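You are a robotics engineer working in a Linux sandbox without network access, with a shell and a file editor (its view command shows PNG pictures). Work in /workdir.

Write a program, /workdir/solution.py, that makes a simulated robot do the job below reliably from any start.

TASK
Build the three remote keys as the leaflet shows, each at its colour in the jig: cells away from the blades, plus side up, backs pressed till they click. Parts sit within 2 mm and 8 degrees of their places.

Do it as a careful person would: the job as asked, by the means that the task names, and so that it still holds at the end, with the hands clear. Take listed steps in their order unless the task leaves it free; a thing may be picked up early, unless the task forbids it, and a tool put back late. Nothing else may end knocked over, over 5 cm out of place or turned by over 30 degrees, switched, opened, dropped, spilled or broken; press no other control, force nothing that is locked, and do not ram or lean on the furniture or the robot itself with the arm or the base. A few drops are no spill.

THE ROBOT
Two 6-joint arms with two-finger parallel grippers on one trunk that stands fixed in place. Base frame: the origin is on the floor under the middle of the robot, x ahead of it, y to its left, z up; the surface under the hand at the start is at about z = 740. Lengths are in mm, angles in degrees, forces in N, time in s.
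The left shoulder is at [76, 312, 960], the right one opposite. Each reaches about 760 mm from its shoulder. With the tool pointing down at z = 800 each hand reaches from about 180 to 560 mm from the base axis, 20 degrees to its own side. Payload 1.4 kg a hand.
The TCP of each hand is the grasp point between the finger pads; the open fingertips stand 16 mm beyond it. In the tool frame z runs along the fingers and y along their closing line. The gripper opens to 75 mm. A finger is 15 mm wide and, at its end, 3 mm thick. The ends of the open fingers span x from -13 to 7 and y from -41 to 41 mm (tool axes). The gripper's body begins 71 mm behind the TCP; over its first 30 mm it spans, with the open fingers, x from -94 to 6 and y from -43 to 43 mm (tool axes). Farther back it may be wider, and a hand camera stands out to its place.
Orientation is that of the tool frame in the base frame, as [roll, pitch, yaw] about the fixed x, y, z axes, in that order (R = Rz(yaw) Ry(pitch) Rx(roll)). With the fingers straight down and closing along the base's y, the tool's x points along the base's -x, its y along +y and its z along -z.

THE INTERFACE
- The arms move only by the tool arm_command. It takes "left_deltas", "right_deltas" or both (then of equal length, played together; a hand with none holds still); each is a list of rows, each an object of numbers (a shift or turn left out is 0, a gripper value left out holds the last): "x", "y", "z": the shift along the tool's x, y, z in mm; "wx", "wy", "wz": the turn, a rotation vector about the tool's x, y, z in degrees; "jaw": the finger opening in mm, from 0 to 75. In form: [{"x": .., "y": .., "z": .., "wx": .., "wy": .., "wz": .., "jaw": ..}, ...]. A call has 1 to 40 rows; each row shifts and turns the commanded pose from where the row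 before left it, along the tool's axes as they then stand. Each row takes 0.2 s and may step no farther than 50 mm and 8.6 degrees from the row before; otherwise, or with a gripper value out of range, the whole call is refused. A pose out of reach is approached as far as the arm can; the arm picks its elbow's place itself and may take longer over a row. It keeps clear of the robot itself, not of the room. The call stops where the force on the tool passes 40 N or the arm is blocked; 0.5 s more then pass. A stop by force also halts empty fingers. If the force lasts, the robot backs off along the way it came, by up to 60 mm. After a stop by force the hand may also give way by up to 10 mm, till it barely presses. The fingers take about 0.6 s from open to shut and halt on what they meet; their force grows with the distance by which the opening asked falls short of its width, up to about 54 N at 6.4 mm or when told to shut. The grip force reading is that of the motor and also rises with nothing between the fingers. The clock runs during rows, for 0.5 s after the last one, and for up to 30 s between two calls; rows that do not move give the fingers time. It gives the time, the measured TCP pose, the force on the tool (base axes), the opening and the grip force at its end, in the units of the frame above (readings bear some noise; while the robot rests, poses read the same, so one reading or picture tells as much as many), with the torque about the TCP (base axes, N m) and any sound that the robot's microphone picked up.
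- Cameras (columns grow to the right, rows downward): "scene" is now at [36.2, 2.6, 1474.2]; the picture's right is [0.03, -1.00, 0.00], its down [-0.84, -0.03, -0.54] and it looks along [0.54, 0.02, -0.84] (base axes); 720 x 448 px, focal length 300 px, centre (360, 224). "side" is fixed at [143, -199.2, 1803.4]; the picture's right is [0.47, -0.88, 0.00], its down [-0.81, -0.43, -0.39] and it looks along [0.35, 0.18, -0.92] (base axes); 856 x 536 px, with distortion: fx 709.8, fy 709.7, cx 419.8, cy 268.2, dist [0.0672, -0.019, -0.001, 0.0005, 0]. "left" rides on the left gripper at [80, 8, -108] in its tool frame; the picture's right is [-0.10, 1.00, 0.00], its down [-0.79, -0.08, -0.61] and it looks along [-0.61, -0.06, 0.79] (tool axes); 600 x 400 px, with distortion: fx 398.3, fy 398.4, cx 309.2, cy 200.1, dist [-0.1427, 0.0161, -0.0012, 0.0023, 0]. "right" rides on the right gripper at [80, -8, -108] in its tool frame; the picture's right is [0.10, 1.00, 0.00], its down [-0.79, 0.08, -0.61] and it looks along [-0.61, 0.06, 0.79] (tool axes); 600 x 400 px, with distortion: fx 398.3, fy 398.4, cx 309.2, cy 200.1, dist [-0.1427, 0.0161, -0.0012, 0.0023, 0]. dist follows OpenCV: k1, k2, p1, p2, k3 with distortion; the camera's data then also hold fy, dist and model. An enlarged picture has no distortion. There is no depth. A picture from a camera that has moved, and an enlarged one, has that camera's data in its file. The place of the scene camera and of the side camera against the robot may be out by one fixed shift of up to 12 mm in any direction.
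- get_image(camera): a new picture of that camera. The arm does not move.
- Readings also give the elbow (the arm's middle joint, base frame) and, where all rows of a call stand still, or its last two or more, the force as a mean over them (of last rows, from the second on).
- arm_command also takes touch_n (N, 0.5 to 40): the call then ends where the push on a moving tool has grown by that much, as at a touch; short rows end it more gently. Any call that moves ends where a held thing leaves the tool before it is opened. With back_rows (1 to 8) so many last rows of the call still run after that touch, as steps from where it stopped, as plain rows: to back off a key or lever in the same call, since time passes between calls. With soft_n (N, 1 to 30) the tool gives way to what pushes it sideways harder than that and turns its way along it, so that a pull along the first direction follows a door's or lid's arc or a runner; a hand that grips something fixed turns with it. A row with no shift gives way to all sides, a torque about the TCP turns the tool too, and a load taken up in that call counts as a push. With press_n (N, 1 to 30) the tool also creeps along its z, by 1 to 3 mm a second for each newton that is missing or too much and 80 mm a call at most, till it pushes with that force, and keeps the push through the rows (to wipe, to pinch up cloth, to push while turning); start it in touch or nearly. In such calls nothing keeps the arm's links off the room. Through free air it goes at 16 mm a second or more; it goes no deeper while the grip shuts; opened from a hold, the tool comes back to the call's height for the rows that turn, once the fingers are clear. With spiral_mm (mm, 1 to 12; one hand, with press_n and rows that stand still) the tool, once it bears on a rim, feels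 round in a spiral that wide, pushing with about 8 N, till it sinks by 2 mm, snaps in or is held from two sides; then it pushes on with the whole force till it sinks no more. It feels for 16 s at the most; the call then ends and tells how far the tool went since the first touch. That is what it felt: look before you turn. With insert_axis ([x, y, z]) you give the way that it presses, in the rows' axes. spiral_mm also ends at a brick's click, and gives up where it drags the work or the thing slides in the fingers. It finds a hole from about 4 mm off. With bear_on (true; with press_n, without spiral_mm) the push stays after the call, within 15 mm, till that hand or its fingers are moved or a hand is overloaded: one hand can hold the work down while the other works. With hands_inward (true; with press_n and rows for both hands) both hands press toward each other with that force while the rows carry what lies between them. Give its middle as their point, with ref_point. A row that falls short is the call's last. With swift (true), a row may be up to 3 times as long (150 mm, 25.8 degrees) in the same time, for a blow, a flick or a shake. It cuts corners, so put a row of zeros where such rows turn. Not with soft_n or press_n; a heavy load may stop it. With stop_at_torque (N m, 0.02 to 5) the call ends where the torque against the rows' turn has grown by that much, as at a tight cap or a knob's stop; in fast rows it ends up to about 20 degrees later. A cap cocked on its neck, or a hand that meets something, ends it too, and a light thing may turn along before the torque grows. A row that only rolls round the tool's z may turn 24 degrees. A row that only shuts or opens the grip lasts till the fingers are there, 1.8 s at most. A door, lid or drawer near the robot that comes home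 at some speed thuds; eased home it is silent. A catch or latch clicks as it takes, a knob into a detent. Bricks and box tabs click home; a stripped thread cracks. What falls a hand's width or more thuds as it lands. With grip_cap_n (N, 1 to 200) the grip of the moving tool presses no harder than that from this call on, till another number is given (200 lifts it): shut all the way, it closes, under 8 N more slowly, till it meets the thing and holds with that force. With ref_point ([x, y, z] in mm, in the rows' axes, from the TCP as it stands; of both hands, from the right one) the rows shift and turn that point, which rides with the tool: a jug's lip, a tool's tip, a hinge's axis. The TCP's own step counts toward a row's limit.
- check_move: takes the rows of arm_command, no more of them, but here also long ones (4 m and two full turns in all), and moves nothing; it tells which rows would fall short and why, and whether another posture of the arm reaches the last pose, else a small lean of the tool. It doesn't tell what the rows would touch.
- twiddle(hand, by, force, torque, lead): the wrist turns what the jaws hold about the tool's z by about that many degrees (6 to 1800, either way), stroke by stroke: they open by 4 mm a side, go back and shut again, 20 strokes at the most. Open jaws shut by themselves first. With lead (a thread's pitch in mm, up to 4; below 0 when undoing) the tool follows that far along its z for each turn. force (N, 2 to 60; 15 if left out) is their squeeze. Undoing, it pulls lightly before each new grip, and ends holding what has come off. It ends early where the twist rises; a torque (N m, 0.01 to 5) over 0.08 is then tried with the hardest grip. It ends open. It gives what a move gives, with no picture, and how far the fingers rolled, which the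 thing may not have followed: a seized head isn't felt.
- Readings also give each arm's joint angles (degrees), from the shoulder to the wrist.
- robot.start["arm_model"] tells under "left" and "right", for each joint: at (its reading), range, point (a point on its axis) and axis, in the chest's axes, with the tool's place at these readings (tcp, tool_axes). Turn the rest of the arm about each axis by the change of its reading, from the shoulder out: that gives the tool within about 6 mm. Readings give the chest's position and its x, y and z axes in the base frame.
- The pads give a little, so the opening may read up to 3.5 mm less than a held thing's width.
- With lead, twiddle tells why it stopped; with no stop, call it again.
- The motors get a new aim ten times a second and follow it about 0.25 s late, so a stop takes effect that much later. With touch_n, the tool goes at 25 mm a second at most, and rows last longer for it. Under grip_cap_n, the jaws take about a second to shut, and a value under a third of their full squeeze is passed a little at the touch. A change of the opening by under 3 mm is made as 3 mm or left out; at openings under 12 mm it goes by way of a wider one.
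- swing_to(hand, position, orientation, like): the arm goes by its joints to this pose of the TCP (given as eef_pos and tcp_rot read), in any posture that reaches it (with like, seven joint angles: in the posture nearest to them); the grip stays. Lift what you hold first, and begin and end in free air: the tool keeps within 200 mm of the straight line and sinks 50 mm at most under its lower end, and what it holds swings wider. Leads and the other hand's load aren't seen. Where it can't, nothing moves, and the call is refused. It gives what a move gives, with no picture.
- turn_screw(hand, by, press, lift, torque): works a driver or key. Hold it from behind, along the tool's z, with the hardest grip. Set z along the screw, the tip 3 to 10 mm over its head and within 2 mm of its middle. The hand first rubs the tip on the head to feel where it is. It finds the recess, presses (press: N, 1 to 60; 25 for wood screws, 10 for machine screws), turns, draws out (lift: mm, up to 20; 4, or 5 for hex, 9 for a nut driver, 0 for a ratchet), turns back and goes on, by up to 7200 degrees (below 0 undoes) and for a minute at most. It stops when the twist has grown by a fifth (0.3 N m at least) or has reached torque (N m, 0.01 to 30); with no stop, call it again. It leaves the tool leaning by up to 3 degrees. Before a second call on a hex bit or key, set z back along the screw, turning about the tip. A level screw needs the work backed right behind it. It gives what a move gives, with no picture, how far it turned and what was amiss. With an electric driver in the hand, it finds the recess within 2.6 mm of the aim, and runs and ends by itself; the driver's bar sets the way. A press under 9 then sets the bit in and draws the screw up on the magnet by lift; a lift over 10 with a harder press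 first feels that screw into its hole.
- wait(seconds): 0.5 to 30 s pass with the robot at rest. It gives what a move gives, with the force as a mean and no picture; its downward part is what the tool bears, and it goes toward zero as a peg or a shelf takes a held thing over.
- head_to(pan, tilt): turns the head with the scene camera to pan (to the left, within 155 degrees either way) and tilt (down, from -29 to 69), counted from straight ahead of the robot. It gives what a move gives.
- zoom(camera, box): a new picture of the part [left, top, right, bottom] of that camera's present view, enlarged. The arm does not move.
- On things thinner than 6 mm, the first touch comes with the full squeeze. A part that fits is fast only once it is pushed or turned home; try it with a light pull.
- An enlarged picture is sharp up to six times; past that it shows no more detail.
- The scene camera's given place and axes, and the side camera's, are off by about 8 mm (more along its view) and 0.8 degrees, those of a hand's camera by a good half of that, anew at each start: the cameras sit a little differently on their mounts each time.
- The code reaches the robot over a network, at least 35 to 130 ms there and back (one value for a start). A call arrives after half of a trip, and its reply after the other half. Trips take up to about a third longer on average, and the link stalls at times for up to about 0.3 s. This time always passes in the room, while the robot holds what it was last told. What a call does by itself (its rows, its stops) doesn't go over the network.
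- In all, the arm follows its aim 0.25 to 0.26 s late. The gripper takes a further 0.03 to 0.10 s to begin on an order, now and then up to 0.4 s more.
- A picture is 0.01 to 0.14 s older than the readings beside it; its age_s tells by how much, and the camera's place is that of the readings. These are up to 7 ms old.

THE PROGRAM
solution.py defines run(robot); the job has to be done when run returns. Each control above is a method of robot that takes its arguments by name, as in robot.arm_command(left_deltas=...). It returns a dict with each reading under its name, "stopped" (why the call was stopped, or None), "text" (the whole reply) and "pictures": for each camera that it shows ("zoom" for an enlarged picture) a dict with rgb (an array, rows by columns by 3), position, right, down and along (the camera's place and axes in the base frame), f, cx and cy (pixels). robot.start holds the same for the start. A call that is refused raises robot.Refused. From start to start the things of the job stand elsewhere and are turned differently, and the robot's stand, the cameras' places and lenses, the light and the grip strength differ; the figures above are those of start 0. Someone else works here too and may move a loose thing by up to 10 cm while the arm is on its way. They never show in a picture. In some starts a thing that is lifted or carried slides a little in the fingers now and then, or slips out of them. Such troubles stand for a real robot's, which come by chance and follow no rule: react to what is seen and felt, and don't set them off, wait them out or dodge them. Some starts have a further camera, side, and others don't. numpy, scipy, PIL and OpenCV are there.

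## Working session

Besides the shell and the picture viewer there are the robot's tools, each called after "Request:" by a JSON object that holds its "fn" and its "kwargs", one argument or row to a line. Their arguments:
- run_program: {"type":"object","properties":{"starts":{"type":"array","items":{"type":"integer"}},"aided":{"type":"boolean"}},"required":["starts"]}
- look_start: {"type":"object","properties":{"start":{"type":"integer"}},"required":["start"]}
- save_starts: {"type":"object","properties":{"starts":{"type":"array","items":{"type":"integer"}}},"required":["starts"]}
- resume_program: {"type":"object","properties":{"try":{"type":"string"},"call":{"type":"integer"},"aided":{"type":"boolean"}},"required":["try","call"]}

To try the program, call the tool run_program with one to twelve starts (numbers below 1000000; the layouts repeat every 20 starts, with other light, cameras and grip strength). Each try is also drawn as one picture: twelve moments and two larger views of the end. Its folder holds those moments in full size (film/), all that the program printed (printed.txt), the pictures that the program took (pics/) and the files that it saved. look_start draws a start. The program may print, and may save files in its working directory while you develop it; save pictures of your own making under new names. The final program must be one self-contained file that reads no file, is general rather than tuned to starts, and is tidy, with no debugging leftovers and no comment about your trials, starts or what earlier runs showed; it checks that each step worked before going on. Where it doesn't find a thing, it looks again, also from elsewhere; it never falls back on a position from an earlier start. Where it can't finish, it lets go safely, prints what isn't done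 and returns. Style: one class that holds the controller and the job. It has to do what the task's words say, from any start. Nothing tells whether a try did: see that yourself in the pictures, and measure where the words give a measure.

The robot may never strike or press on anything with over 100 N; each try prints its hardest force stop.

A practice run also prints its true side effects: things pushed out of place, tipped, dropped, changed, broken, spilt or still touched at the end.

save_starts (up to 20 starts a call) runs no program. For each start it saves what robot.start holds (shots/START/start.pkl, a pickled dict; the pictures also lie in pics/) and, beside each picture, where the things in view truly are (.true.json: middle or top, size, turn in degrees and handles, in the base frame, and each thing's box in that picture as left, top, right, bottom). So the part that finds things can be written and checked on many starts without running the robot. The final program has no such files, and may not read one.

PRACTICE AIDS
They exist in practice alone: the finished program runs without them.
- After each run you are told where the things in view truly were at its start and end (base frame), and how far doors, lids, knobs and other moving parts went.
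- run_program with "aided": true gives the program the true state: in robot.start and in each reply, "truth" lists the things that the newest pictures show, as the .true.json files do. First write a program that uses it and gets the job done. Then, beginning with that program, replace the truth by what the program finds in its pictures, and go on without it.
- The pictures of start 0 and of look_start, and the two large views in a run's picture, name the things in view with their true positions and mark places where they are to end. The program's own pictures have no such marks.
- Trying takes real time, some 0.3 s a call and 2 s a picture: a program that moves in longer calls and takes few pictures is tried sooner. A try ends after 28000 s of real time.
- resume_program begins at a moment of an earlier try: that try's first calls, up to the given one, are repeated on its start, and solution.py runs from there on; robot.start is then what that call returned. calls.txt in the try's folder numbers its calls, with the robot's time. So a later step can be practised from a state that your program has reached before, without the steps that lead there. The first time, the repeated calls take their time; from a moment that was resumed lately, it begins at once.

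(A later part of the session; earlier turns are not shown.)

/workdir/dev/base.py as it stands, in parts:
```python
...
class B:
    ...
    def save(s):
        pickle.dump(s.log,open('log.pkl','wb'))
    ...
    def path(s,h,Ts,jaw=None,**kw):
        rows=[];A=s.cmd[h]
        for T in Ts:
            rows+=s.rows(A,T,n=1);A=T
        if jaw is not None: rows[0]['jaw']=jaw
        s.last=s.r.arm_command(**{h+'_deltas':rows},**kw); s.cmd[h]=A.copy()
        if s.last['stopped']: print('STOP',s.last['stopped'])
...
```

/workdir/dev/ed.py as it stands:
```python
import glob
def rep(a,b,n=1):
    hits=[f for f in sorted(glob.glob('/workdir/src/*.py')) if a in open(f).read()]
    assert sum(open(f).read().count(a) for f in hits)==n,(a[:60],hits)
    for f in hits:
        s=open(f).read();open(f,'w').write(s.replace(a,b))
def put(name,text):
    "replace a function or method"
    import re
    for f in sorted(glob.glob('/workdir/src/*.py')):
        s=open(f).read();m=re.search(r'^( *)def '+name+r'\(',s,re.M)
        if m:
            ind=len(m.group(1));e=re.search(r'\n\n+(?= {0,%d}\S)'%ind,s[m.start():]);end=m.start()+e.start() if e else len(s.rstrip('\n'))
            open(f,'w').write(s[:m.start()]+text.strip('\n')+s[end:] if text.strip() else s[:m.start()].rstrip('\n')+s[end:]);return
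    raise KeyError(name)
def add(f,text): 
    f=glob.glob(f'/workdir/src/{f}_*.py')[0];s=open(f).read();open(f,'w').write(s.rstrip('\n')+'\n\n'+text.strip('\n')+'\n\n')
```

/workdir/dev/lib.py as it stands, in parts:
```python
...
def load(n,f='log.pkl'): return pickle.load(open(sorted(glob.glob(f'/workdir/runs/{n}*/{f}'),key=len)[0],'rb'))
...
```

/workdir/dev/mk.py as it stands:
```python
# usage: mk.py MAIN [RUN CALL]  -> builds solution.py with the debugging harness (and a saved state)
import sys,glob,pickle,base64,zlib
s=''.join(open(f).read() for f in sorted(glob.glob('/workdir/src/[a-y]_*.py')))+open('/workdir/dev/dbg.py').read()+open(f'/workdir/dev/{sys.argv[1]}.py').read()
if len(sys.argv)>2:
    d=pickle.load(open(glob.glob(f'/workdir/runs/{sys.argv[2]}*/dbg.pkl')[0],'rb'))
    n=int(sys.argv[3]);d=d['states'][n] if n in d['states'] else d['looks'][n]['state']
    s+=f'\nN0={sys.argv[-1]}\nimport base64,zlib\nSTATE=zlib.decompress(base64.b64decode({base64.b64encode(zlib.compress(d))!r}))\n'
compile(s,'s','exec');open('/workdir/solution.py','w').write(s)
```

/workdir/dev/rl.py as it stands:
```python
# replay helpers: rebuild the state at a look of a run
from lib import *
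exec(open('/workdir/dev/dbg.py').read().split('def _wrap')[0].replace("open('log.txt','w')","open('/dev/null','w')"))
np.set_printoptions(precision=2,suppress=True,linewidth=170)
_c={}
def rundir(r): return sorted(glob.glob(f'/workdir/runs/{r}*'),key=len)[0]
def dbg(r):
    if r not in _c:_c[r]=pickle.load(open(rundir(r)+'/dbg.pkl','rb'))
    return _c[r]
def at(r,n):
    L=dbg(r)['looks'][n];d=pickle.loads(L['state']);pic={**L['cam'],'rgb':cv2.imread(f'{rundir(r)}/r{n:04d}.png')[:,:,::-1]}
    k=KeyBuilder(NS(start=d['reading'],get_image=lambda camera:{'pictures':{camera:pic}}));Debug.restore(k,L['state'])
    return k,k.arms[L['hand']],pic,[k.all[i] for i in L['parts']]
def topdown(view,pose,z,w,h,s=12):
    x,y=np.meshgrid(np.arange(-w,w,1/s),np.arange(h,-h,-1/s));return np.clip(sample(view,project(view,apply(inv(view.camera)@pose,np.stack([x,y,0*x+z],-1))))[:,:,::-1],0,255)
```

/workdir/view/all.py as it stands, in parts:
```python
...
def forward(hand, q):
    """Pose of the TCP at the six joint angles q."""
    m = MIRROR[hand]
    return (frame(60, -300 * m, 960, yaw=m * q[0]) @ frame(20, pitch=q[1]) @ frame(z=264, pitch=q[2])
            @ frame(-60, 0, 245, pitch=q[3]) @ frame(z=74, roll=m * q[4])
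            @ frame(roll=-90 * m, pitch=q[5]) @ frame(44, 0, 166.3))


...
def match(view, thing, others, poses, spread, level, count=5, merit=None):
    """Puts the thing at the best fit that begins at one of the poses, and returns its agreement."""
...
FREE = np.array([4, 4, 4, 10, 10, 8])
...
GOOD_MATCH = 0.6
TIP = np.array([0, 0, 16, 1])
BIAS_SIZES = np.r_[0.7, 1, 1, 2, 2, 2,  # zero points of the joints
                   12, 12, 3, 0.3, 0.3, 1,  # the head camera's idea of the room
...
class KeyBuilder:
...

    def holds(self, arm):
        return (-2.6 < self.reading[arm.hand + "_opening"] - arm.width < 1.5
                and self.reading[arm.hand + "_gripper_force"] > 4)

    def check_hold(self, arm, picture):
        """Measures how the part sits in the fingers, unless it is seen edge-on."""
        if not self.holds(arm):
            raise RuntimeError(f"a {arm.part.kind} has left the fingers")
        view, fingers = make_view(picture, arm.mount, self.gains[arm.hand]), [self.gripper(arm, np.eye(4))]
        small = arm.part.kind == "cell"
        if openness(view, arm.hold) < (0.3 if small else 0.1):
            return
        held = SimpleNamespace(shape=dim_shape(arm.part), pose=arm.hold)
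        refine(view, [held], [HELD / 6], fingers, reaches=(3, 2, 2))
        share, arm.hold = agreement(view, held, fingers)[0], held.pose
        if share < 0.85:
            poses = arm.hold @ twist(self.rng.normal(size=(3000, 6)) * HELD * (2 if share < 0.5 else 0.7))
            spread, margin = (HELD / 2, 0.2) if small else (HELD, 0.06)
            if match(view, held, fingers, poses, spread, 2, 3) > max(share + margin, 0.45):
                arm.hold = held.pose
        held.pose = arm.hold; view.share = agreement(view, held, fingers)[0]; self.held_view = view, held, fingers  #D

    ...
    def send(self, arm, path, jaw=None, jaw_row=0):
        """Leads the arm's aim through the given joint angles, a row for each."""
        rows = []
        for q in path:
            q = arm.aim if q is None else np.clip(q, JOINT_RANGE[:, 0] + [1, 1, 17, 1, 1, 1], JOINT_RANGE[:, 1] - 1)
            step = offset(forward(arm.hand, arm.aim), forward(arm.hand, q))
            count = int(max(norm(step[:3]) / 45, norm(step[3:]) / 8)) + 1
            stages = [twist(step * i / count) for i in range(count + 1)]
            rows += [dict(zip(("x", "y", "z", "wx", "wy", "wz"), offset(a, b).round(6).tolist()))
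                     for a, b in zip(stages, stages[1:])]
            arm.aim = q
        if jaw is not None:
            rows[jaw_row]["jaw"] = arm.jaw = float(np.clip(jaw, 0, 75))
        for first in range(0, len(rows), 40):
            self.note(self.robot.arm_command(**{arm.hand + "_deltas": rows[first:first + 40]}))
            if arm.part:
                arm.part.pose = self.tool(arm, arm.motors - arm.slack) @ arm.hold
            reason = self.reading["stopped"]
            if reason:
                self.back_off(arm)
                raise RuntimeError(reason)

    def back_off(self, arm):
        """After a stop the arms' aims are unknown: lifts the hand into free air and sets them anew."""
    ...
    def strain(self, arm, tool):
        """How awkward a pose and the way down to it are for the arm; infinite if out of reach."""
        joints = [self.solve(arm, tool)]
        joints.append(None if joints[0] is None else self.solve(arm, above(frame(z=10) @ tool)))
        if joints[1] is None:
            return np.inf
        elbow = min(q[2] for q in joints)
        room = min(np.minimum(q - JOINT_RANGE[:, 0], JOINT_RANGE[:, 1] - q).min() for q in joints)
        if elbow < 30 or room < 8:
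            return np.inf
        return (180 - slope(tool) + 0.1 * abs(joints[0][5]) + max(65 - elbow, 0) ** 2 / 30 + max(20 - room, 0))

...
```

```bash
cd /workdir/dev && cat > q1.py <<'E'
from rl import *
import sys,re,collections
C=collections.Counter()
for r in sorted(glob.glob('/workdir/runs/04[1-8]_*')):
    if not os.path.exists(r+'/dbg.pkl'):continue
    d=pickle.load(open(r+'/dbg.pkl','rb'))
    for n,c,aim in d['calls']:
        for l in c['text'].split('\n'):
            if not re.match(r'(time|left_|right_|chest|head pan|heard|truth)',l):
                key=re.sub(r'-?[\d.]+','#',l)[:150]
                C[key]+=1
                if C[key]<6 and 'Executed' not in l: print(r[-12:],n,l[:250])
for k,v in C.most_common():print(v,k)
d=dbg('048_start145')
print([c['text'] for n,c,a in d['calls'] if n==572][0][:1500])
E
python3 q1.py; sed -n 560,590p ../runs/048_start145/calls.txt | cut -c1-250
```

```text
/041_start51 2 right joints allow a turn about the tool's z of: [130.0, -120.0]
/041_start51 3 left joints allow a turn about the tool's z of: [120.0, -130.0]
/041_start51 13 right joints allow a turn about the tool's z of: [120.0, -120.0]
/041_start51 15 right joints allow a turn about the tool's z of: [130.0, -120.0]
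/041_start51 16 left joints allow a turn about the tool's z of: [120.0, -120.0]
/041_start51 18 left joints allow a turn about the tool's z of: [130.0, -110.0]
/041_start51 20 left joints allow a turn about the tool's z of: [130.0, -110.0]
/041_start51 22 left joints allow a turn about the tool's z of: [130.0, -110.0]
/041_start51 135 right joints allow a turn about the tool's z of: [170.0, -70.0]
/041_start51 137 right joints allow a turn about the tool's z of: [170.0, -70.0]
044_start127 100 stopped in row 16 (left hand): the held thing left the tool; the commanded pose is now the measured one
048_start134 435 stopped in row 1 (left hand): the held thing left the tool; the commanded pose is now the measured one
048_start136 172 stopped in row 1 (right hand): the held thing left the tool; the commanded pose is now the measured one
048_start145 584 right hand out of reach, approached as far as the arm can: row 14 (row 14: the arm would meet the robot's body; short by 8.0 mm and 1.0 degrees)
048_start145 600 right hand out of reach, approached as far as the arm can: row 10 (row 10: the arm would meet the robot's body; short by 4.0 mm and 0.0 degrees)
048_start145 884 right hand out of reach, approached as far as the arm can: row 1 (row 1: joint 4 at its end (1 is at the shoulder); short by 14.0 mm and 2.0 degrees)
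048_start145 885 right hand out of reach, approached as far as the arm can: row 1 (row 1: joint 4 at its end (1 is at the shoulder); short by 36.0 mm and 2.0 degrees)
048_start145 886 right hand out of reach, approached as far as the arm can: row 1 (row 1: joint 4 at its end (1 is at the shoulder); short by 37.0 mm and 2.0 degrees)
048_start145 887 right hand out of reach, approached as far as the arm can: row 1 (row 1: joint 4 at its end (1 is at the shoulder); short by 38.0 mm and 2.0 degrees)
048_start145 888 right hand out of reach, approached as far as the arm can: row 1 (row 1: joint 4 at its end (1 is at the shoulder); short by 38.0 mm and 2.0 degrees)
8478 right joints allow a turn about the tool's z of: [#, #]
6086 left joints allow a turn about the tool's z of: [#, #]
52 right hand out of reach, approached as far as the arm can: row # (row #: joint # at its end (# is at the shoulder); short by # mm and # degrees)
2 stopped in row # (left hand): the held thing left the tool; the commanded pose is now the measured one
2 right hand out of reach, approached as far as the arm can: row # (row #: the arm would meet the robot's body; short by # mm and # degrees)
1 stopped in row # (right hand): the held thing left the tool; the commanded pose is now the measured one
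time: 576.9
left_eef_pos: [253.6, 418.2, 962.3]
left_tcp_rot: [-177.7, 2.0, -148.0]
left_ft_force: [2.1, 0.3, 0.1]
left_wrist_torque: [0.0, -0.06, 0.02]
left_opening: 27.6
left_gripper_force: 0.0
left_joint angles: [-32.9, -1.9, 0.0, 110.3, 69.7, 87.7, -0.9]
left_elbow: [68.9, 306.1, 1223.9]
right_eef_pos: [579.3, -127.4, 768.7]
right_tcp_rot: [178.4, 31.9, 146.1]
right_ft_force: [1.4, -0.5, -2.3]
right_wrist_torque: [0.01, -0.02, 0.03]
right_opening: 46.9
right_gripper_force: 0.0
right_joint angles: [22.5, 61.0, 0.0, 62.6, 36.1, 115.1, 51.4]
right_elbow: [291.7, -204.1, 1088.1]
right joints allow a turn about the tool's z of: [60.0, -170.0]
chest position: [-0.1, 0.1, 959.8]
chest axes: [[1.0, 0.0, 0.0], [0.0, 1.0, 0.0], [0.0, 0.0, 1.0]]
head pan, tilt: [0.1, 57.1]
560 567.1 s get_image
561 568.6 s arm_command
562 568.7 s get_image
563 570.0 s arm_command
564 570.8 s arm_command
565 571.5 s arm_command
566 572.3 s arm_command
567 572.4 s get_image
568 573.8 s arm_command
569 574.6 s arm_command
570 575.4 s arm_command
571 576.1 s arm_command
572 576.9 s arm_command
573 577.6 s arm_command
574 578.4 s arm_command
575 579.2 s arm_command
576 580.0 s arm_command
577 580.7 s arm_command
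578 581.5 s arm_command
579 582.2 s arm_command
580 582.3 s get_image
581 584.2 s arm_command
582 586.6 s arm_command
583 586.6 s get_image
584 590.3 s arm_command
585 590.3 s get_image
586 593.0 s arm_command
587 593.8 s arm_command
588 594.6 s arm_command
589 595.3 s arm_command
590 596.1 s arm_command
```

```bash
cd /workdir/dev && cat > q1.py <<'E'
from rl import *
import sys,re,collections
Q=[]
for r in sorted(glob.glob('/workdir/runs/0[234][0-9]_*')):
    if not os.path.exists(r+'/dbg.pkl'):continue
    try:d=pickle.load(open(r+'/dbg.pkl','rb'))
    except Exception as e: continue
    k=0
    for n,c,aim in d['calls']:
        if 'out of reach' in c['text'] and k<2: print(r[-12:],n,[l for l in c['text'].split('\n') if 'out of reach' in l][0][:5],[l for l in c['text'].split('\n') if 'out of reach' in l][0][58:200]);k+=1
        if k==0:
          for h in aim: Q.append(np.r_[aim[h],int(r.split('/')[-1][:3]),int(r.split('start')[-1].split('_')[0]),n])
Q=np.array(Q);np.save('/tmp/Q.npy',Q)
print(np.percentile(Q[:,:6],[0,.1,1,50,99,99.9,100],axis=0))
seen=set()
for q in Q[np.argsort(-Q[:,2])]:
    if (q[6],q[7]) not in seen and len(seen)<25: seen.add((q[6],q[7]));print(q.round())
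E
python3 q1.py
```

```text
/033_start42 290 right  row 23 (row 23: the arm would meet the robot's body; short by 13.0 mm and 3.0 degrees)
/033_start42 388 left  row 6 (row 6: the arm would meet the robot's body; short by 5.0 mm and 0.0 degrees)
/040_start46 780 left  row 1 (row 1: the arm would meet the robot's body; short by 12.0 mm and 0.0 degrees)
048_start145 584 right  row 14 (row 14: the arm would meet the robot's body; short by 8.0 mm and 1.0 degrees)
048_start145 600 right  row 10 (row 10: the arm would meet the robot's body; short by 4.0 mm and 0.0 degrees)
[[ -46.97   -7.46   19.    -46.24   44.74 -107.48]
 [ -40.07   -7.22   29.27  -28.47   49.06 -103.86]
 [ -38.64   -6.63   46.17    3.85   56.04  -87.32]
 [ -28.73    2.6   106.5    68.48   90.01   -1.57]
 [  53.58   71.07  114.86   74.41  118.28   97.89]
 [  66.8    80.06  135.45   79.33  124.9   105.26]
 [  75.75  100.52  157.44   87.    130.5   112.83]]
[ 40.   6. 157. -33.  76. -10.  38.  46. 436.]
[ 37.   7. 155. -27.  75. -12.  34.  45. 309.]
[ 33.   8. 154. -26.  69. -19.  34.  42. 223.]
[ 34.   8. 153. -25.  71. -19.  33.  42.  76.]
[ 36.   8. 153. -27.  70. -15.  33.  45. 322.]
[ 35.   9. 153. -30.  69. -23.  34.  41. 124.]
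[ 35.   9. 152. -28.  69. -22.  38.  41. 655.]
[ 36.   4. 151. -11. 111.  29.  44. 113. 126.]
[ 36.   9. 151. -25.  72. -14.  33.  41. 206.]
[ 37.   5. 150. -10. 112.  30.  37.  73. 112.]
[ 39.  13. 147. -23.  73. -18.  35.  43. 428.]
[ 36.   7. 144.  -2. 109.  31.  31.  33. 108.]
[ 48.  17. 143. -33.  81.  11.  29.   6. 491.]
[ 45.  16. 137. -16.  82.  -3.  36.  65. 359.]
[ 43.  17. 136. -16.  81.  -5.  32.  45. 436.]
[ 50.  19. 134. -21.  81.  -6.  48. 146. 399.]
[ 50.  19. 133. -19.  81.  -6.  35.  46. 773.]
[  9.  21. 132. -22.  92.   3.  48. 130. 510.]
[ 29.  17. 132.  -5. 109.  26.  38.  74. 354.]
[  9.  21. 132. -22.  90.   0.  37.  70. 495.]
[ 10.  21. 132. -22.  94.   4.  29.  10. 597.]
[ 10.  20. 132. -21.  94.   4.  44. 110. 502.]
[ 50.  20. 131. -19.  81.  -7.  41.  86. 412.]
[ 19.  29. 131. -10. 107.  18.  48. 129. 679.]
[ 19.  28. 131. -12. 105.  17.  36.  69. 728.]
```

```bash
cd /workdir/dev && cat > q1.py <<'E'
from rl import *
for r,n0,h in (('033_start42',290,'right'),('033_start42',388,'left'),('040_start46',780,'left'),('048_start145',584,'right'),('048_start145',600,'right')):
    for n,c,aim in dbg(r)['calls']:
        if n==n0:
            T=forward(h,aim[h]);print(r,n,aim[h],np.delete(c[h+'_joint angles'],2),'tcp',T[:3,3],'wrist',(T@[-44,0,-166.3,1])[:3],'other',c[('left' if h=='right' else 'right')+'_eef_pos'])
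Q=np.load('/tmp/Q.npy')
W=np.array([(forward('right',q)@[-44,0,-166.3,1])[:3] for q in Q[:,:6]])
sel=(W[:,1]>-230)
seen=set()
for q,w in sorted(zip(Q[sel],W[sel]),key=lambda a:a[1][0]):
    if (q[6],q[7]) not in seen and len(seen)<25: seen.add((q[6],q[7]));print(q.round(),w.round())
E
python3 q1.py
```

```text
033_start42 290 [ 83.06  56.85  75.68  67.98 115.5  -44.79] [ 71.2  50.3  80.8  66.1 112.2 -39.8] tcp [202.25  44.39 796.51] wrist [112.74 133.01 913.67] other [244.1, 436.2, 956.4]
033_start42 388 [ 53.53  34.33 114.16  29.1   91.01  44.35] [ 52.5  32.6 112.5  28.   94.7  42.8] tcp [231.89  20.65 758.57] wrist [268.78  17.57 926.56] other [165.0, -451.0, 934.8]
040_start46 780 [ 73.02  65.7   72.58  51.64 129.74 -66.69] [ 72.8  63.1  72.9  53.8 129.4 -67. ] tcp [314.37 -62.48 755.28] wrist [ 193.12 -135.82  852.81] other [263.1, -424.1, 963.4]
048_start145 584 [ 57.45  17.15 129.11   6.43 125.78  55.61] [ 56.1  19.8 126.8   7.3 124.9  55.4] tcp [314.77 -26.79 826.  ] wrist [230.97 -32.13 976.13] other [253.6, 418.2, 962.3]
048_start145 600 [ 57.77  17.16 128.68   7.95 125.99  56.3 ] [ 56.4  20.5 126.3   6.9 125.4  55.5] tcp [312.18 -27.7  826.03] wrist [229.48 -31.16 976.83] other [253.6, 418.2, 962.3]
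[ 76.  62.  68.  64. 129. -64.  40.  46. 775.] [174. 147. 898.]
[ 72.  57.  78.  50. 129. -77.  26.   1. 517.] [199. 130. 899.]
[ 72.  51.  81.  47. 125. -88.  36.  62. 384.] [201. 126. 933.]
[ 70.  53.  77.  64. 122. -52.  33.  45. 545.] [209. 112. 931.]
[ 70.  49.  83.  56. 118. -63.  44. 115. 429.] [210. 105. 944.]
[ 70.  60.  72.  62. 129. -71.  44. 119. 392.] [213. 125. 900.]
[ 69.  55.  82.  57. 130. -73.  37.  79. 446.] [214. 102. 902.]
[ 70.  58.  75.  61. 130. -71.  48. 139. 426.] [215. 118. 901.]
[ 70.  55.  74.  60. 124. -73.  32.  42. 577.] [217. 124. 930.]
[ 70.  55.  64.  69. 118. -75.  26.   2. 476.] [220. 140. 973.]
[ 69.  61.  66.  67. 122. -68.  44. 118. 368.] [224. 134. 915.]
[ 69.  63.  63.  69. 121. -68.  37.  78. 357.] [225. 140. 917.]
[ 66.  49.  86.  56. 123. -71.  35.  42. 444.] [227.  85. 931.]
[ 70.  64.  60.  64. 121. -70.  44. 121. 466.] [228. 155. 918.]
[ 69.  55.  70.  60. 116. -72.  36.  65. 434.] [229. 132. 943.]
[ 68.  53.  76.  55. 121. -72.  36.  61. 406.] [230. 119. 935.]
[ 60.  33. 117.  28.  85.   5.  33.  42. 193.] [230.  -5. 923.]
[ 68.  53.  74.  60. 119. -76.  48. 142. 382.] [230. 121. 944.]
[ 66.  50.  81.  55. 125. -78.  44. 124. 398.] [235. 101. 936.]
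[ 66.  51.  80.  56. 124. -78.  36.  64. 359.] [236. 103. 937.]
[ 40.   6. 157. -33.  76. -10.  38.  46. 436.] [ 237. -150.  958.]
[ 67.  54.  72.  63. 113. -60.  34.  42. 277.] [241. 117. 947.]
[ 66.  55.  69.  66. 118. -56.  34.  45. 121.] [244. 122. 949.]
[ 66.  52.  75.  55. 120. -84.  44. 132. 504.] [247. 116. 945.]
[ 65.  62.  66.  69. 120. -55.  33.  41. 214.] [252. 120. 913.]
```

```bash
cd /workdir/dev && cat > q1.py <<'E'
from rl import *
C=[80,0,-108,1]
for r,n0,h in (('033_start42',290,'right'),('033_start42',388,'left'),('040_start46',780,'left'),('048_start145',584,'right'),('048_start145',600,'right')):
    for n,c,aim in dbg(r)['calls']:
        if n==n0:
            print(r,n,(forward('right',aim[h])@C)[:3],(forward('right',np.delete(c[h+'_joint angles'],2))@C)[:3])
Q=np.load('/tmp/Q.npy')
W=np.array([(forward('right',q)@C)[:3] for q in Q[:,:6]])
sel=(W[:,1]>-230)
seen=set()
for q,w in sorted(zip(Q[sel],W[sel]),key=lambda a:a[1][0]):
    if (q[6],q[7]) not in seen and len(seen)<22: seen.add((q[6],q[7]));print(q.round(),w.round())
E
python3 q1.py; grep -n "HAND_ROOM\|FINGER_ROOM" -A2 ../src/b_models.py
```

```text
033_start42 290 [205.33  33.4  930.43] [255.87 -21.03 947.36]
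033_start42 388 [148.74 -35.86 863.07] [166.41 -31.24 866.87]
040_start46 780 [299.79  57.73 888.81] [301.77  57.61 907.21]
048_start145 584 [182.69 -16.82 848.82] [191.35 -14.25 844.07]
048_start145 600 [180.33 -16.85 849.73] [192.47 -11.12 842.  ]
[ 61.  29. 109.  45.  88.  13.  33.  42. 196.] [146. -83. 925.]
[ 61.  35. 113.  28.  83.   7.  33.  45. 248.] [157. -79. 861.]
[39.  7. 90. 83. 91. 39. 31. 32.  1.] [ 172. -109. 1119.]
[ 42.  13.  82.  85.  90.  42.  48. 134.   1.] [ 180.  -79. 1122.]
[ 37.   9. 124.  40.  84.  -0.  22.  17. 356.] [ 196. -191.  952.]
[23.  3. 90. 85. 90. 23. 23. 15.  1.] [ 197. -189. 1134.]
[ 36.   4. 151. -11. 111.  29.  44. 113. 126.] [ 197. -157.  842.]
[ 24.   4.  93.  83.  91.  24.  48. 146.   1.] [ 200. -185. 1121.]
[ 37.   5. 150. -10. 112.  30.  37.  73. 112.] [ 200. -150.  843.]
[24.  5. 92. 82. 89. 24. 36. 69.  1.] [ 203. -178. 1119.]
[ 36.   7. 144.  -2. 109.  31.  31.  33. 108.] [ 206. -143.  855.]
[25.  6. 92. 81. 91. 25. 35. 46.  1.] [ 207. -173. 1112.]
[25.  6. 92. 81. 91. 25. 38. 46.  1.] [ 207. -173. 1112.]
[ 56.  57.  58.  62.  88.  54.  38.  47. 216.] [212. 104. 918.]
[ 55.  55.  62.  61.  89.  53.  44. 127. 100.] [213.  95. 917.]
[ 56.  59.  55.  64.  88.  54.  36.  67. 123.] [213. 109. 918.]
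[27.  8. 89. 82. 90. 27. 36. 65.  1.] [ 213. -162. 1116.]
[ 48.  17. 143. -33.  81.  11.  29.   6. 491.] [214. -81. 829.]
[ 55.  56.  61.  62.  88.  53.  29.  27. 107.] [216.  95. 919.]
[ 58.  50.  88.  45.  89.  -1.  31.  28. 393.] [218. -48. 865.]
[ 49.  37.  91.  45.  90.  42.  44. 121. 140.] [220.   6. 924.]
[ 41.  26. 113.  39.  88.   3.  36.  62. 101.] [ 220. -149.  916.]
158:FINGER_ROOM = ((16, -5, 2.7), (9, -12, 4), (0, -20, 5.5), (-10, -33, 8), (-24, -46, 13), (-40, -62, 19))
159:HAND_ROOM = ((97, -95, 28), (110, -115, 28), (-96, -60, 84))  # x, z and half width of the camera's and the body's edges
160-
161-
```

```bash
cd /workdir/dev && cat > e1.py <<'E'
from ed import *
put('holds','''
    def holds(self, arm):
        """Whether something keeps the fingers from shutting as far as they were told."""
        return self.reading[arm.hand + "_opening"] > arm.jaw + 1
''')
rep('''        if not self.holds(arm):
            part.spread = FREE''','''        if not -2.5 < self.reading[arm.hand + "_opening"] - grasp.width < 1.5:
            part.spread = FREE''')
rep('''            reason = self.reading["stopped"]
            if reason:
                self.back_off(arm)
                raise RuntimeError(reason)''','''            reason = self.reading["stopped"]
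            if reason or "out of reach" in self.reading["text"]:
                self.back_off(arm)
                raise RuntimeError(reason or "the arm has fallen short")''')
rep('''        if elbow < 30 or room < 8:
            return np.inf''','''        at_trunk = any(q[0] > 71.5 or norm((forward(arm.hand, q) @ arm.mount)[:2, 3]) < 215 for q in joints)
        if elbow < 30 or room < 8 or at_trunk:
            return np.inf''')
E
python3 e1.py; grep -n "mount" ../src/*.py | head -30; cat ../src/b_models.py
```

```text
../src/c_vision.py:154:    mount = inv(anchor) @ view.camera
../src/c_vision.py:173:                block[:, :6] = -rates(slopes, points, inv(mount)) @ roots[0]
../src/c_vision.py:186:        view.camera = anchor @ twist(roots[0] @ state[0]) @ mount
../src/e_arm.py:7:                               jaw=self.reading[hand + "_opening"], mount=None, part=None, hold=None, width=0,
../src/e_arm.py:54:            arm.mount = inv(fingers.pose) @ view.camera
../src/e_arm.py:70:        view = make_view(picture, tool @ arm.mount, self.gains[arm.hand])
../src/e_arm.py:74:            now = view.camera @ inv(arm.mount)
../src/e_arm.py:79:            view.camera = start @ arm.mount
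../src/e_arm.py:99:                draws = draws[best_guesses(view, edges, inv(tool @ twist(draws) @ arm.mount), level, 4, 150)]
../src/e_arm.py:107:                arm.bias = arm.bias + gain @ np.linalg.solve(doubt, offset(self.tool(arm, q), camera @ inv(arm.mount)))
../src/e_arm.py:109:        view.camera = self.tool(arm, q) @ arm.mount
../src/e_arm.py:148:        view, fingers = make_view(picture, arm.mount, self.gains[arm.hand]), [self.gripper(arm, np.eye(4))]
../src/e_arm.py:171:            view = None if arm.mount is None else self.locate_hand(arm, picture)
../src/g_plan.py:11:        at_trunk = any(q[0] > 71.5 or norm((forward(arm.hand, q) @ arm.mount)[:2, 3]) < 215 for q in joints)
# ---------------------------------------------------------------- shapes
# A part's frame lies in the middle of its underside, with x toward the blade. A shape is a set of
# edge samples (point, tangent, colour step, visibility rule), a set of convex solids, its size (length,
# width, corner radius, height), some spots on its face that show its colour, and a spot to touch it at.

TABLE, TRAY_TOP, JIG_TOP, POST_TOP = 740.0, 746.0, 752.0, 755.0
NEST_PITCH, DOT_X, HOLDER_X, CELL_POST_X, POST_ROWS = 75.0, -52.0, -15.0, 65.8, (-64, 0, 64)
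SHELL_FLOOR, SHELL_RIM, BOARD_TOP, HOLDER_RIM, CELL_TOP, BACK_LIP, BACK_TOP = 3.0, 8.0, 3.4, 7.0, 3.2, 1.8, 9.0
LEFT_POSTS = ((-54, 53.4, 21.4, 0), (CELL_POST_X, 11.7, 11.7, 5.85))  # x, length, width, corner radius
RIGHT_POSTS = ((-45, 46, 14, 0), (45, 53.4, 21.4, 0))
COLOURS = ("red", "white", "blue")
TINT = {"red": (1, -0.5, -0.5), "blue": (-0.7, -0.3, 1), "white": (1, 1, 1), "green": (-0.4, 1, -0.6),
        "gold": (0.9, 0.3, -0.6), "black": (-0.3, -1, -0.3), "holder": (0.6, -1, 0.4),
        "jig": (1, -0.2, -0.2), "tray": (0.3, -1, -1)}
ALWAYS, FAR_SIDE, NEAR_SIDE = 0, -1, 1


def edge(point, tangent, tint, rule=ALWAYS, either=False):
    """One sample. Its tint grows toward the left of the tangent, or either way."""
    return np.r_[point, tangent / norm(tangent), TINT[tint] / norm(TINT[tint]), rule, either]


def outline(length, width, radius, z, tint, at=(0, 0), rule=ALWAYS, hole=False, either=False, step=3.5):
    """Samples round a level rectangle with rounded corners."""
    samples = []
    for k, (a, b) in enumerate(((length, width), (width, length)) * 2):
        side = frame(*at, z, yaw=90 * k)
        straight, bends = int((b - 2 * radius) / step), int(np.ceil(1.57 * radius / step))
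        spots = [frame(a / 2, (b - 2 * radius) * ((i + 0.5) / straight - 0.5)) for i in range(straight)]
        spots += [frame(a / 2 - radius, b / 2 - radius, yaw=90 * (i + 0.5) / bends) @ frame(radius)
                  for i in range(bends)]
        for spot in spots:
            spot = side @ spot
            samples.append(edge(spot[:3, 3], spot[:3, 1] * (-1 if hole else 1), tint, rule, either))
    return samples


def circle(radius, z, tint, **options):
    return outline(2 * radius, 2 * radius, radius, z, tint, **{"step": 2.5, **options})


def prism(length, width, radius, bottom, top, at=(0, 0), yaw=0.0):
    """The ten bounding planes of an upright block with rounded corners."""
    angle = np.radians(np.arange(0, 360, 45))
    c, s = np.cos(angle), np.sin(angle)
    reach = (length / 2 - radius) * abs(c) + (width / 2 - radius) * abs(s) + radius
    planes = np.r_[np.c_[c, s, 0 * c, -reach], [[0, 0, 1, -top], [0, 0, -1, bottom]]]
    return planes @ inv(frame(*at, yaw=yaw))


def shape(edges, solids, size=None, face=(), touch=None):
    return SimpleNamespace(edges=np.array(edges), solids=np.array(solids), size=size,
                           face=[spot[:3] for spot in face], touch=touch)


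def plate(length, width, thickness, tint, x=0.0):
    edges = outline(length, width, 0, -0.5, tint, (x, 0), FAR_SIDE, step=9)
    for a in (1, -1):
        for b in (1, -1):
            edges += circle(3.5, 1.1, "white", at=(x + a * (length / 2 - 6.4), b * (width / 2 - 6.4)), step=3)
    return edges, [prism(length, width, 0, -thickness, -0.5, (x, 0))]


def jig_shape(colours):
    edges, solids = plate(141, 235, JIG_TOP - TABLE, "jig", 7)
    for y, colour in zip((NEST_PITCH, 0, -NEST_PITCH), colours):
        edges += circle(8, 0, colour or "white", at=(DOT_X, y), either=not colour)
        bars = [(15.4, 3.8, a * 26.3, b * 22.1) for a in (1, -1) for b in (1, -1)]
        bars += [(3.8, 15.2, 37.1, 16.3), (3.8, 15.2, 37.1, -16.3), (3.8, 47.9, -37.1, 0)]
        for length, width, a, b in bars:
            edges += outline(length, width, 0, 3.1, "white", (a, y + b), step=5)
            solids.append(prism(length, width, 0, 0, 3.1, (a, y + b)))
    return shape(edges, solids)


def tray_shape(posts):
    edges, solids = plate(189, 189, TRAY_TOP - TABLE, "tray")
    solids += [prism(length, width, radius, 0, POST_TOP - TRAY_TOP, (x, y))
               for x, length, width, radius in posts for y in POST_ROWS]
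    return shape(edges, solids)


def shell_shape(colour):
    edges = (outline(68.2, 38.2, 7.4, SHELL_RIM, colour, rule=FAR_SIDE)
             + outline(68.2, 38.2, 7.4, 0.9, colour, rule=NEAR_SIDE)
             + outline(68.2, 38.2, 7.4, SHELL_RIM, "white", rule=NEAR_SIDE)
             + outline(61.9, 31.9, 4.3, SHELL_RIM, "white", hole=True)
             + outline(38.3, 8.2, 0, 5.2, "white", (54.9, 0), either=True, step=9))
    for x in (-16, 0, 16):
        edges += outline(10.5, 18.5, 0, SHELL_FLOOR, colour, (x, 0), hole=True, step=5)
    solids = [prism(68, 38, 7.4, 0.9, SHELL_FLOOR - 0.2), prism(40, 8, 0, 3, 5.2, (54, 0))]
    for sign in (1, -1):
        solids += [prism(58, 3, 0, 1, SHELL_RIM, (0, 17.5 * sign)), prism(3, 28, 0, 1, SHELL_RIM, (32.5 * sign, 0))]
    return shape(edges, solids, (68, 38, 7.4, SHELL_RIM), outline(65, 35, 6, SHELL_RIM, colour), (8, 0, SHELL_FLOOR))


def board_shape():
    at = (HOLDER_X, 0)
    edges = (outline(60.6, 30.6, 4.4, BOARD_TOP, "green", rule=FAR_SIDE, step=4.5)
             + outline(60.6, 30.6, 4.4, 2.2, "green", rule=NEAR_SIDE, step=4.5)
             + outline(12, 10.9, 5.45, BOARD_TOP, "gold", (-14, 0), step=2)
             + outline(9, 3.2, 0, 4.7, "white", (9.2, 9.5), step=1.5)
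             + outline(1.8, 21.7, 0, BOARD_TOP, "gold", (26, 0), step=1.8)
             + outline(10, 10, 0, 4.6, "holder", (16, 0), FAR_SIDE)
             + outline(10, 10, 0, BOARD_TOP, "holder", (16, 0), NEAR_SIDE))
    for radius, hole in ((12.4, False), (10.5, True)):
        edges += circle(radius, HOLDER_RIM, "holder", at=at, rule=FAR_SIDE, hole=hole, step=7)
        edges += circle(radius, BOARD_TOP, "holder", at=at, rule=NEAR_SIDE, hole=hole, step=7)
    solids = [prism(60.6, 30.6, 4.4, 2.2, BOARD_TOP)]
    for yaw in range(0, 360, 45):
        solids.append(prism(1.9, 8, 0, 2.2, HOLDER_RIM, (frame(*at, yaw=yaw) @ frame(11.4))[:2, 3], yaw))
    face = outline(21, 26, 0, BOARD_TOP, "green", (13, 0))
    return shape(edges, solids, (60.6, 30.6, 4.4, HOLDER_RIM), face, (2, 0, BOARD_TOP))


def cell_shape(radius, dim=False):
    """A cell mirrors its surroundings: it is bright, but under the hand it may be dim."""
    edges = circle(radius, CELL_TOP, "white", step=1.6, either=dim)
    if dim:
        edges += circle(10, 0.2, "white", rule=NEAR_SIDE, either=True)
    face = circle(7, CELL_TOP, "white") + circle(3.5, CELL_TOP, "white")
    return shape(edges, [prism(19, 19, 9.5, 0, CELL_TOP)], (20, 20, 10, CELL_TOP), face, (0, 0, CELL_TOP))


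def blade_shape():
    edges = outline(38.3, 8.2, 0, 5.2, "white", (54.9, 0), either=True, step=2)
    return shape(edges, [prism(68, 38, 7.4, 0.9, SHELL_RIM)])


def back_shape(colour):
    edges = (outline(68.2, 38.15, 7.4, BACK_TOP - 1, colour, rule=FAR_SIDE)
             + outline(68.2, 38.15, 7.4, BACK_LIP, colour, rule=NEAR_SIDE)
             + outline(68.2, 38.15, 7.4, BACK_TOP - 1, "white", rule=NEAR_SIDE, step=6)
             + outline(65.5, 35.45, 6.05, BACK_TOP, "white", rule=NEAR_SIDE, step=7))
    face = outline(50, 20, 0, BACK_TOP, colour)
    solids = [prism(68, 38, 7.4, BACK_LIP, BACK_TOP - 1)]
    return shape(edges, solids, (68, 38, 7.4, BACK_TOP), face, (0, 0, BACK_TOP))


def key_shape(colour):
    """A shell with its back on."""
    top = SHELL_RIM - BACK_LIP + BACK_TOP
    edges = (outline(68.2, 38.15, 7.4, top - 1, colour, rule=FAR_SIDE)
             + outline(68.2, 38.2, 7.4, 0.9, colour, rule=NEAR_SIDE)
             + outline(38.3, 8.2, 0, 5.2, "white", (54.9, 0), either=True, step=6))
    solids = [prism(68, 38, 7.4, 0.9, top - 1), prism(40, 8, 0, 3, 5.2, (54, 0))]
    return shape(edges, solids, (68, 38, 7.4, top), outline(50, 20, 0, top, colour), (0, 0, top))


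def hull(corners):
    """The bounding planes of some points, repeated to a common number."""
    return np.resize(np.unique(ConvexHull(corners).equations.round(6), axis=0), (10, 4))


FINGER_OUTLINE = np.array([[-30.3, 0.87, -12], [-17.35, 0, 2], [-5.2, 0.05, 16], [5.2, 0.1, 16],
                           [5.8, 2.7, 16.2], [5.9, 7.53, -11.4], [6.3, 19.25, -40]])
FINGER_SECTIONS = ((16, -5.2, 2.7), (-11.4, -30, 7.6), (-66, -72, 31))  # z, rear x, thickness
FINGER_ROOM = ((16, -5, 2.7), (9, -12, 4), (0, -20, 5.5), (-10, -33, 8), (-24, -46, 13), (-40, -62, 19))
HAND_ROOM = ((97, -95, 28), (110, -115, 28), (-96, -60, 84))  # x, z and half width of the camera's and the body's edges


def gripper_shape(opening):
    """Both fingers and the gripper's body, in the tool's frame."""
    edges, solids = [], [prism(104, 150, 0, -101, -61, (-42, 0))]
    for sign in (1, -1):
        for piece in (FINGER_SECTIONS[:2], FINGER_SECTIONS[1:]):
            solids.append(hull([(x, sign * (opening / 2 + y), z) for z, rear, thickness in piece
                                for x in (5.8, rear) for y in (0, thickness)]))
        line = (FINGER_OUTLINE + [0, opening / 2, 0]) * [1, sign, 1]
        for a, b in zip(line, line[1:]):
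            edges += [edge(a + t * (b - a), (a - b) * sign, "black") for t in np.linspace(0.2, 0.8, 5)]
    return shape(edges, solids)


def depth_inside(thing, points):
    """How deep each point lies in the thing's solids; below 0 it is outside by about that much."""
    local = np.c_[apply(inv(thing.pose), points), np.ones(len(points))]
    return -(thing.shape.solids @ local.T).max(1).min(0)


BLADE = blade_shape()
PLUS_UP, DIM_PLUS_UP = cell_shape(10), cell_shape(10, dim=True)
MINUS_UP, DIM_MINUS_UP = cell_shape(9.6), cell_shape(9.6, dim=True)


def dim_shape(part):
    return DIM_PLUS_UP if part.shape is PLUS_UP else DIM_MINUS_UP if part.shape is MINUS_UP else part.shape
```

```bash
cd /workdir/dev && cat > e1.py <<'E'
from ed import *
rep('''any(q[0] > 71.5 or norm((forward(arm.hand, q) @ arm.mount)[:2, 3]) < 215 for q in joints)''','''any(q[0] > 71.5 or norm((forward(arm.hand, q) @ CAMERA)[:2]) < 215 for q in joints)''')
rep('''TIP = np.array([0, 0, 16, 1])
''','''TIP, CAMERA = np.array([0, 0, 16, 1]), np.array([80, 0, -108, 1])  # in the tool's frame
''')
E
python3 e1.py; cd ..; python3 dev/mk.py m1; cp -r src /tmp/src_v2; sed -n 60,275p src/c_vision.py; cat dev/m1.py dev/m2.py dev/m3.py
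```

```text
    a = (thing.shape.solids @ (back @ np.r_[eye, 1]) - margin)[..., None].astype(np.float32)
    b = (thing.shape.solids @ np.c_[apply(back, points), np.ones(len(points))].T - margin).astype(np.float32)
    t = a / np.where(a == b, np.float32(1e-6), a - b)
    enter, leave = np.where(a >= b, t, 0).max(1), np.where(a < b, t, 1).min(1)
    return (np.maximum(enter, 0) < np.minimum(leave, 1)).any(0)


def overlaps(view, point, things):
    """Whether a point falls on one of the things in the picture."""
    eye = view.camera[:3, 3]
    return any(hides(thing, eye, [2 * point - eye], 1)[0] for thing in things)


def seen_edges(view, thing, others):
    """The samples of a thing that should show in the view."""
    eye, edges = view.camera[:3, 3], thing.shape.edges
    pixels = project(view, apply(inv(view.camera) @ thing.pose, edges[:, :3]))
    edges = edges[facing(edges, (inv(thing.pose) @ view.camera)[:3, 3])
                  & np.all((pixels > 3) & (pixels < view.size - 4), 1)]
    for other in others:
        if len(edges) and other is not thing:
            edges = edges[~hides(other, eye, apply(thing.pose, edges[:, :3]), 0.1)]
    return edges[~hides(thing, eye, apply(thing.pose, edges[:, :3]), -0.7)]


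def colours_at(view, pose, points, others):
    """The colours of those points of a thing that are in sight."""
    points = apply(pose, np.array(points, float))
    for other in others:
        points = points[~hides(other, view.camera[:3, 3], points, 0.1)] if len(points) else points
    pixels = project(view, apply(inv(view.camera), points))
    pixels = pixels[np.all((pixels > 0) & (pixels < view.size - 1), 1)]
    return sample(view, pixels[None])[0] if len(pixels) else np.zeros((0, 3))


def has_colour(view, part, others):
    """Whether most of the part's face shows its colour. White is any grey; a steep cell mirrors any colour."""
    red, green, blue = colours_at(view, part.pose, part.shape.face, others).T + 4
    hits = {"red": red > 1.4 * green, "blue": (blue > 1.35 * red) & (blue > 1.15 * green),
            "green": (green > 1.12 * red) & (green > 1.05 * blue),
            "white": np.max([red, green, blue], 0) < 1.25 * np.min([red, green, blue], 0)}[part.tint]
    return hits.sum() >= 0.55 * len(hits) or (part.kind == "cell" and slope(part.pose) > 25)


def stands_out(view, part, others):
    """Whether a white part or a cell is brighter than what is round it, unlike a patch of some grey thing."""
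    ring = np.array(outline(*np.add(part.shape.size[:3], [10, 10, 5]), 3, "white"))[:, :3]
    face = colours_at(view, part.pose, part.shape.face, others).mean(1)
    ring = colours_at(view, part.pose, ring, []).mean(1)
    return min(len(face), len(ring)) > 3 and np.percentile(face, 65) > 1.12 * np.percentile(ring, 65)


def ink(view, cell):
    """How strongly thin dark strokes stand out on the cell's face."""
    x, y = np.meshgrid(*[np.arange(-10, 10, 0.1)] * 2)
    face = sample(view, project(view, apply(inv(view.camera) @ cell.pose, np.stack([x, y, 0 * x + CELL_TOP], -1))))
    face = np.where(np.hypot(x, y) < 8, cv2.GaussianBlur(face.mean(2), (0, 0), 2), 0)
    plain = cv2.morphologyEx(face, cv2.MORPH_CLOSE, cv2.getStructuringElement(cv2.MORPH_ELLIPSE, (21, 21)))
    return np.percentile(((plain - face) / (plain + 20))[np.hypot(x, y) < 7], 95)


def edge_gaps(view, pixels, normals, edges, reach):
    """Way in pixels from each sample to the picture's best edge along its normal, and that edge's step."""
    ways = np.arange(-reach - 1, reach + 1.01, 0.5)
    line = pixels[:, None] + ways[:, None] * normals[:, None]
    along = (normals[:, ::-1] * [1, -1])[:, None]
    colours = np.mean([sample(view, line + k * along) for k in (-1.5, 0, 1.5)], 0)
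    changes, ways = colours[:, :-2] - colours[:, 2:], ways[1:-1]
    steps = np.where(edges[:, 10:] > 0, norm(changes, axis=2) - 1, (changes * edges[:, None, 6:9]).sum(2))
    before, peak, after = steps[:, :-2], steps[:, 1:-1], steps[:, 2:]
    merit = np.where((peak >= before) & (peak >= after), np.sqrt(np.maximum(peak - 2, 0)), 0)
    merit *= np.exp(-0.7 * (ways[1:-1] / reach) ** 2)
    best = np.arange(len(pixels)), merit.argmax(1)
    bend = np.minimum(before[best] - 2 * peak[best] + after[best], -1e-6)
    gaps = ways[1:-1][best[1]] + 0.25 * np.clip((before[best] - after[best]) / bend, -1, 1)
    return gaps, np.where(merit[best] > 0, peak[best], 0)


def agreement(view, thing, others, tolerance=0.8):
    """Share of the thing's samples that lie on an edge of the picture, and how many are in sight."""
    edges = seen_edges(view, thing, others)
    if len(edges) < 10:
        return 0.0, len(edges)
    gaps, steps = edge_gaps(view, *project_edges(view, inv(view.camera) @ thing.pose, edges), edges, 2)
    return float(np.mean(np.minimum(steps / 4, 1) / (1 + (gaps / tolerance) ** 4))), len(edges)


def refine(view, things, spreads, others, anchor=None, camera_spread=None, reaches=(6, 4, 3, 2, 2)):
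    """Moves the things, and the camera about the anchor pose, onto the picture's edges.

    A spread is a square root of the covariance that is allowed. Returns the information that the
    picture gave about the anchor.
    """
    anchor = view.camera if anchor is None else anchor
    mount = inv(anchor) @ view.camera
    roots = [np.zeros((6, 6)) if camera_spread is None else camera_spread] + [np.diag(s) for s in spreads]
    starts, state = [thing.pose for thing in things], np.zeros((len(roots), 6))

    def rates(slopes, points, pose):
        local = slopes @ pose[:3, :3]
        return np.c_[local, np.radians(np.cross(apply(inv(pose), points), local))]

    for turn, reach in enumerate(reaches):
        if turn in (0, 2):
            seen = [seen_edges(view, thing, others) for thing in things]
        rows, gaps, trust = [np.zeros((0, state.size))], [[]], [[]]
        for i, (thing, edges) in enumerate(zip(things, seen), 1):
            if len(edges):
                pose = inv(view.camera) @ thing.pose
                points, (pixels, normals) = apply(pose, edges[:, :3]), project_edges(view, pose, edges)
                slopes = np.stack([((project(view, points + 0.1 * e) - pixels) * normals).sum(1) / 0.1
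                                   for e in np.eye(3)], 1)
                block = np.zeros((len(edges), state.size))
                block[:, :6] = -rates(slopes, points, inv(mount)) @ roots[0]
                block[:, 6 * i:6 * i + 6] = rates(slopes, points, pose) @ roots[i]
                gap, step = edge_gaps(view, pixels, normals, edges, reach)
                rows.append(block)
                gaps.append(gap)
                trust.append(np.minimum(step / 10, 1))
        rows, gaps, trust = np.concatenate(rows), np.concatenate(gaps), np.concatenate(trust)
        change = np.zeros(state.size)
        for scale in (0.6 * reach, 0.35 * reach, 0.2 * reach):
            weighted = rows.T * (trust / (1 + ((gaps - rows @ change) / scale) ** 2))
            normal = weighted @ rows + np.eye(state.size)
            change = np.linalg.solve(normal, weighted @ gaps - state.ravel())
        state += change.reshape(-1, 6)
        view.camera = anchor @ twist(roots[0] @ state[0]) @ mount
        for thing, start, root, value in zip(things, starts, roots[1:], state[1:]):
            thing.pose = start @ twist(root @ value)
    unit = np.linalg.pinv(roots[0])
    return unit.T @ (inv(inv(normal)[:6, :6]) - np.eye(6)) @ unit


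def is_gone(view, part, things):
    """Whether the part's place is in sight, and the part is not there."""
    trial, others = SimpleNamespace(**vars(part)), [thing for thing in things if thing is not part]
    refine(view, [trial], [FLAT], others)
    share, count = agreement(view, trial, others)
    return count > 10 + 0.08 * len(part.shape.edges) and (share < 0.4 or not has_colour(view, trial, others))


def is_hollow(view, back, others):
    """Whether what has a back's outline shows the inside of a shell."""
    shell = SimpleNamespace(shape=shell_shape(back.tint), pose=back.pose)
    refine(view, [shell], [FREE], others)
    return agreement(view, shell, others)[0] > 0.75


def blade_vote(view, shell, others):
    """Above 0 where the picture shows the blade at the shell's front end, below 0 where at its rear end."""
    ends = [agreement(view, SimpleNamespace(shape=BLADE, pose=shell.pose @ frame(yaw=yaw)), others, 1.5)
            for yaw in (0, 180)]
    return np.subtract(*[(share - 0.5) * count * (share > 0) for share, count in ends])


def gradient_map(view, level):
    """Colour gradients of the picture, made smaller by the given factor."""
    if level not in view.gradients:
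        image = cv2.resize(view.image, None, fx=1 / level, fy=1 / level, interpolation=cv2.INTER_AREA)
        image = cv2.GaussianBlur(image, (0, 0), 1.0)
        pair = np.stack([cv2.Sobel(image, -1, 1, 0), cv2.Sobel(image, -1, 0, 1)], 2) / 8
        view.gradients[level] = np.pad(pair, ((1, 1), (1, 1), (0, 0), (0, 0)))
    return view.gradients[level]


def best_guesses(view, edges, poses, level, count, samples=60):
    """Indices of the few different poses (in the camera's frame) at which the edges match best."""
    edges = edges[np.unique(np.linspace(0, len(edges) - 1, samples).astype(int))].astype(np.float32)
    gradients, scores = gradient_map(view, level), []
    for batch in np.array_split(poses.astype(np.float32), len(poses) // 1000 + 1):
        pixels, normals = project_edges(view, batch, edges)
        cells = np.clip((pixels + 0.5) / level + 1, 0, np.array(gradients.shape[1::-1]) - 1).astype(int)
        rise = np.einsum("nmdc,mc->nmd", gradients[cells[..., 1], cells[..., 0]], edges[:, 6:9])
        match = -(rise * normals).sum(2) / np.sqrt((rise ** 2).sum(2) + 4)
        match = np.where(edges[:, 10] > 0, abs(match), np.maximum(match, -0.5)) ** 3
        shown = facing(edges, inv(batch)[:, :3, 3])
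        scores.append((match * shown).sum(1) / np.maximum(shown.sum(1), 1))
    order = np.argsort(-np.concatenate(scores))[:40 * count]
    pixels, chosen = project(view, apply(poses[order], edges[:, :3])), []
    for i in range(len(order)):
        if len(chosen) < count and all(abs(pixels[i] - pixels[k]).max() > 2 * level for k in chosen):
            chosen.append(i)
    return order[chosen]


def match(view, thing, others, poses, spread, level, count=5, merit=None):
    """Puts the thing at the best fit that begins at one of the poses, and returns its agreement."""
    results = []
    for i in best_guesses(view, thing.shape.edges, inv(view.camera) @ poses, level, count):
        thing.pose = poses[i]
        refine(view, [thing], [spread], others, reaches=(3 * level, 2 * level, level + 2, 3, 2, 2))
        share = agreement(view, thing, others)[0]
        results.append((share + (merit(thing) if merit else 0), share, thing.pose))
    _, share, thing.pose = max(results, key=lambda result: result[0])
    return share


def blobs(view, tint, size, count, region, z):
    """Places in a region, at height z, where a patch of about that size stands out most by the tint."""
    x, y = np.meshgrid(np.arange(240, 840, 2.0), np.arange(-720, 620, 2.0))
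    points = np.stack([x, y, 0 * x + z], -1)
    pixels = project(view, apply(inv(view.camera), points))
    inside = (np.all((pixels > 0) & (pixels < view.size - 1), -1) & region(points)).astype(np.float32)
    values = sample(view, pixels) @ np.float32(TINT[tint] / norm(TINT[tint]))

    def mean(width):
        return cv2.GaussianBlur(values * inside, (0, 0), width) / (cv2.GaussianBlur(inside, (0, 0), width) + 1e-6)

    contrast = (mean(size / 6) - mean(size / 2.5)) * inside
    peaks = (contrast == cv2.dilate(contrast, np.ones((9, 9)))) & (contrast > 2)
    return points[peaks][np.argsort(-contrast[peaks])[:count]]


def main(k):
    k.build()
def main(k):
    k.restore(STATE);k.prepare=lambda:None;k.build()
# fault injection: drops parts in mid-carry
def main(k):
    rng=np.random.default_rng(int(sum(k.robot.start['left_eef_pos'])*10+k.robot.start['pictures']['scene']['rgb'].sum())+7);done={}
    real=k.robot.r.arm_command
    def arm_command(**a):
        for arm in k.arms.values():
            rows=a.get(arm.hand+'_deltas')
            if rows and arm.part and len(rows)>5 and forward(arm.hand,arm.aim)[2,3]>795 and done.get(k.ix(arm.part),0)<1 and rng.random()<(.45 if arm.part.kind=='cell' else .15)*(1.6 if sum(abs(r.get('x',0))+abs(r.get('y',0)) for r in rows)>60 else .4):
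                done[k.ix(arm.part)]=1;i=int(rng.integers(len(rows)//3,len(rows)));rows[i]['jaw']=min(arm.width+4,75)
                k.log('INJECT',arm.part.kind,i,len(rows))
                r=dict(real(**{arm.hand+'_deltas':rows[:i+1]+[{},{},{'jaw':arm.jaw},{},{}]}));r['stopped']='injected';return r
        return real(**a)
    k.robot.r=SimpleNamespace(**{n:getattr(k.robot.r,n) for n in('get_image','zoom','swing_to','head_to')},arm_command=arm_command)
    k.build()
```

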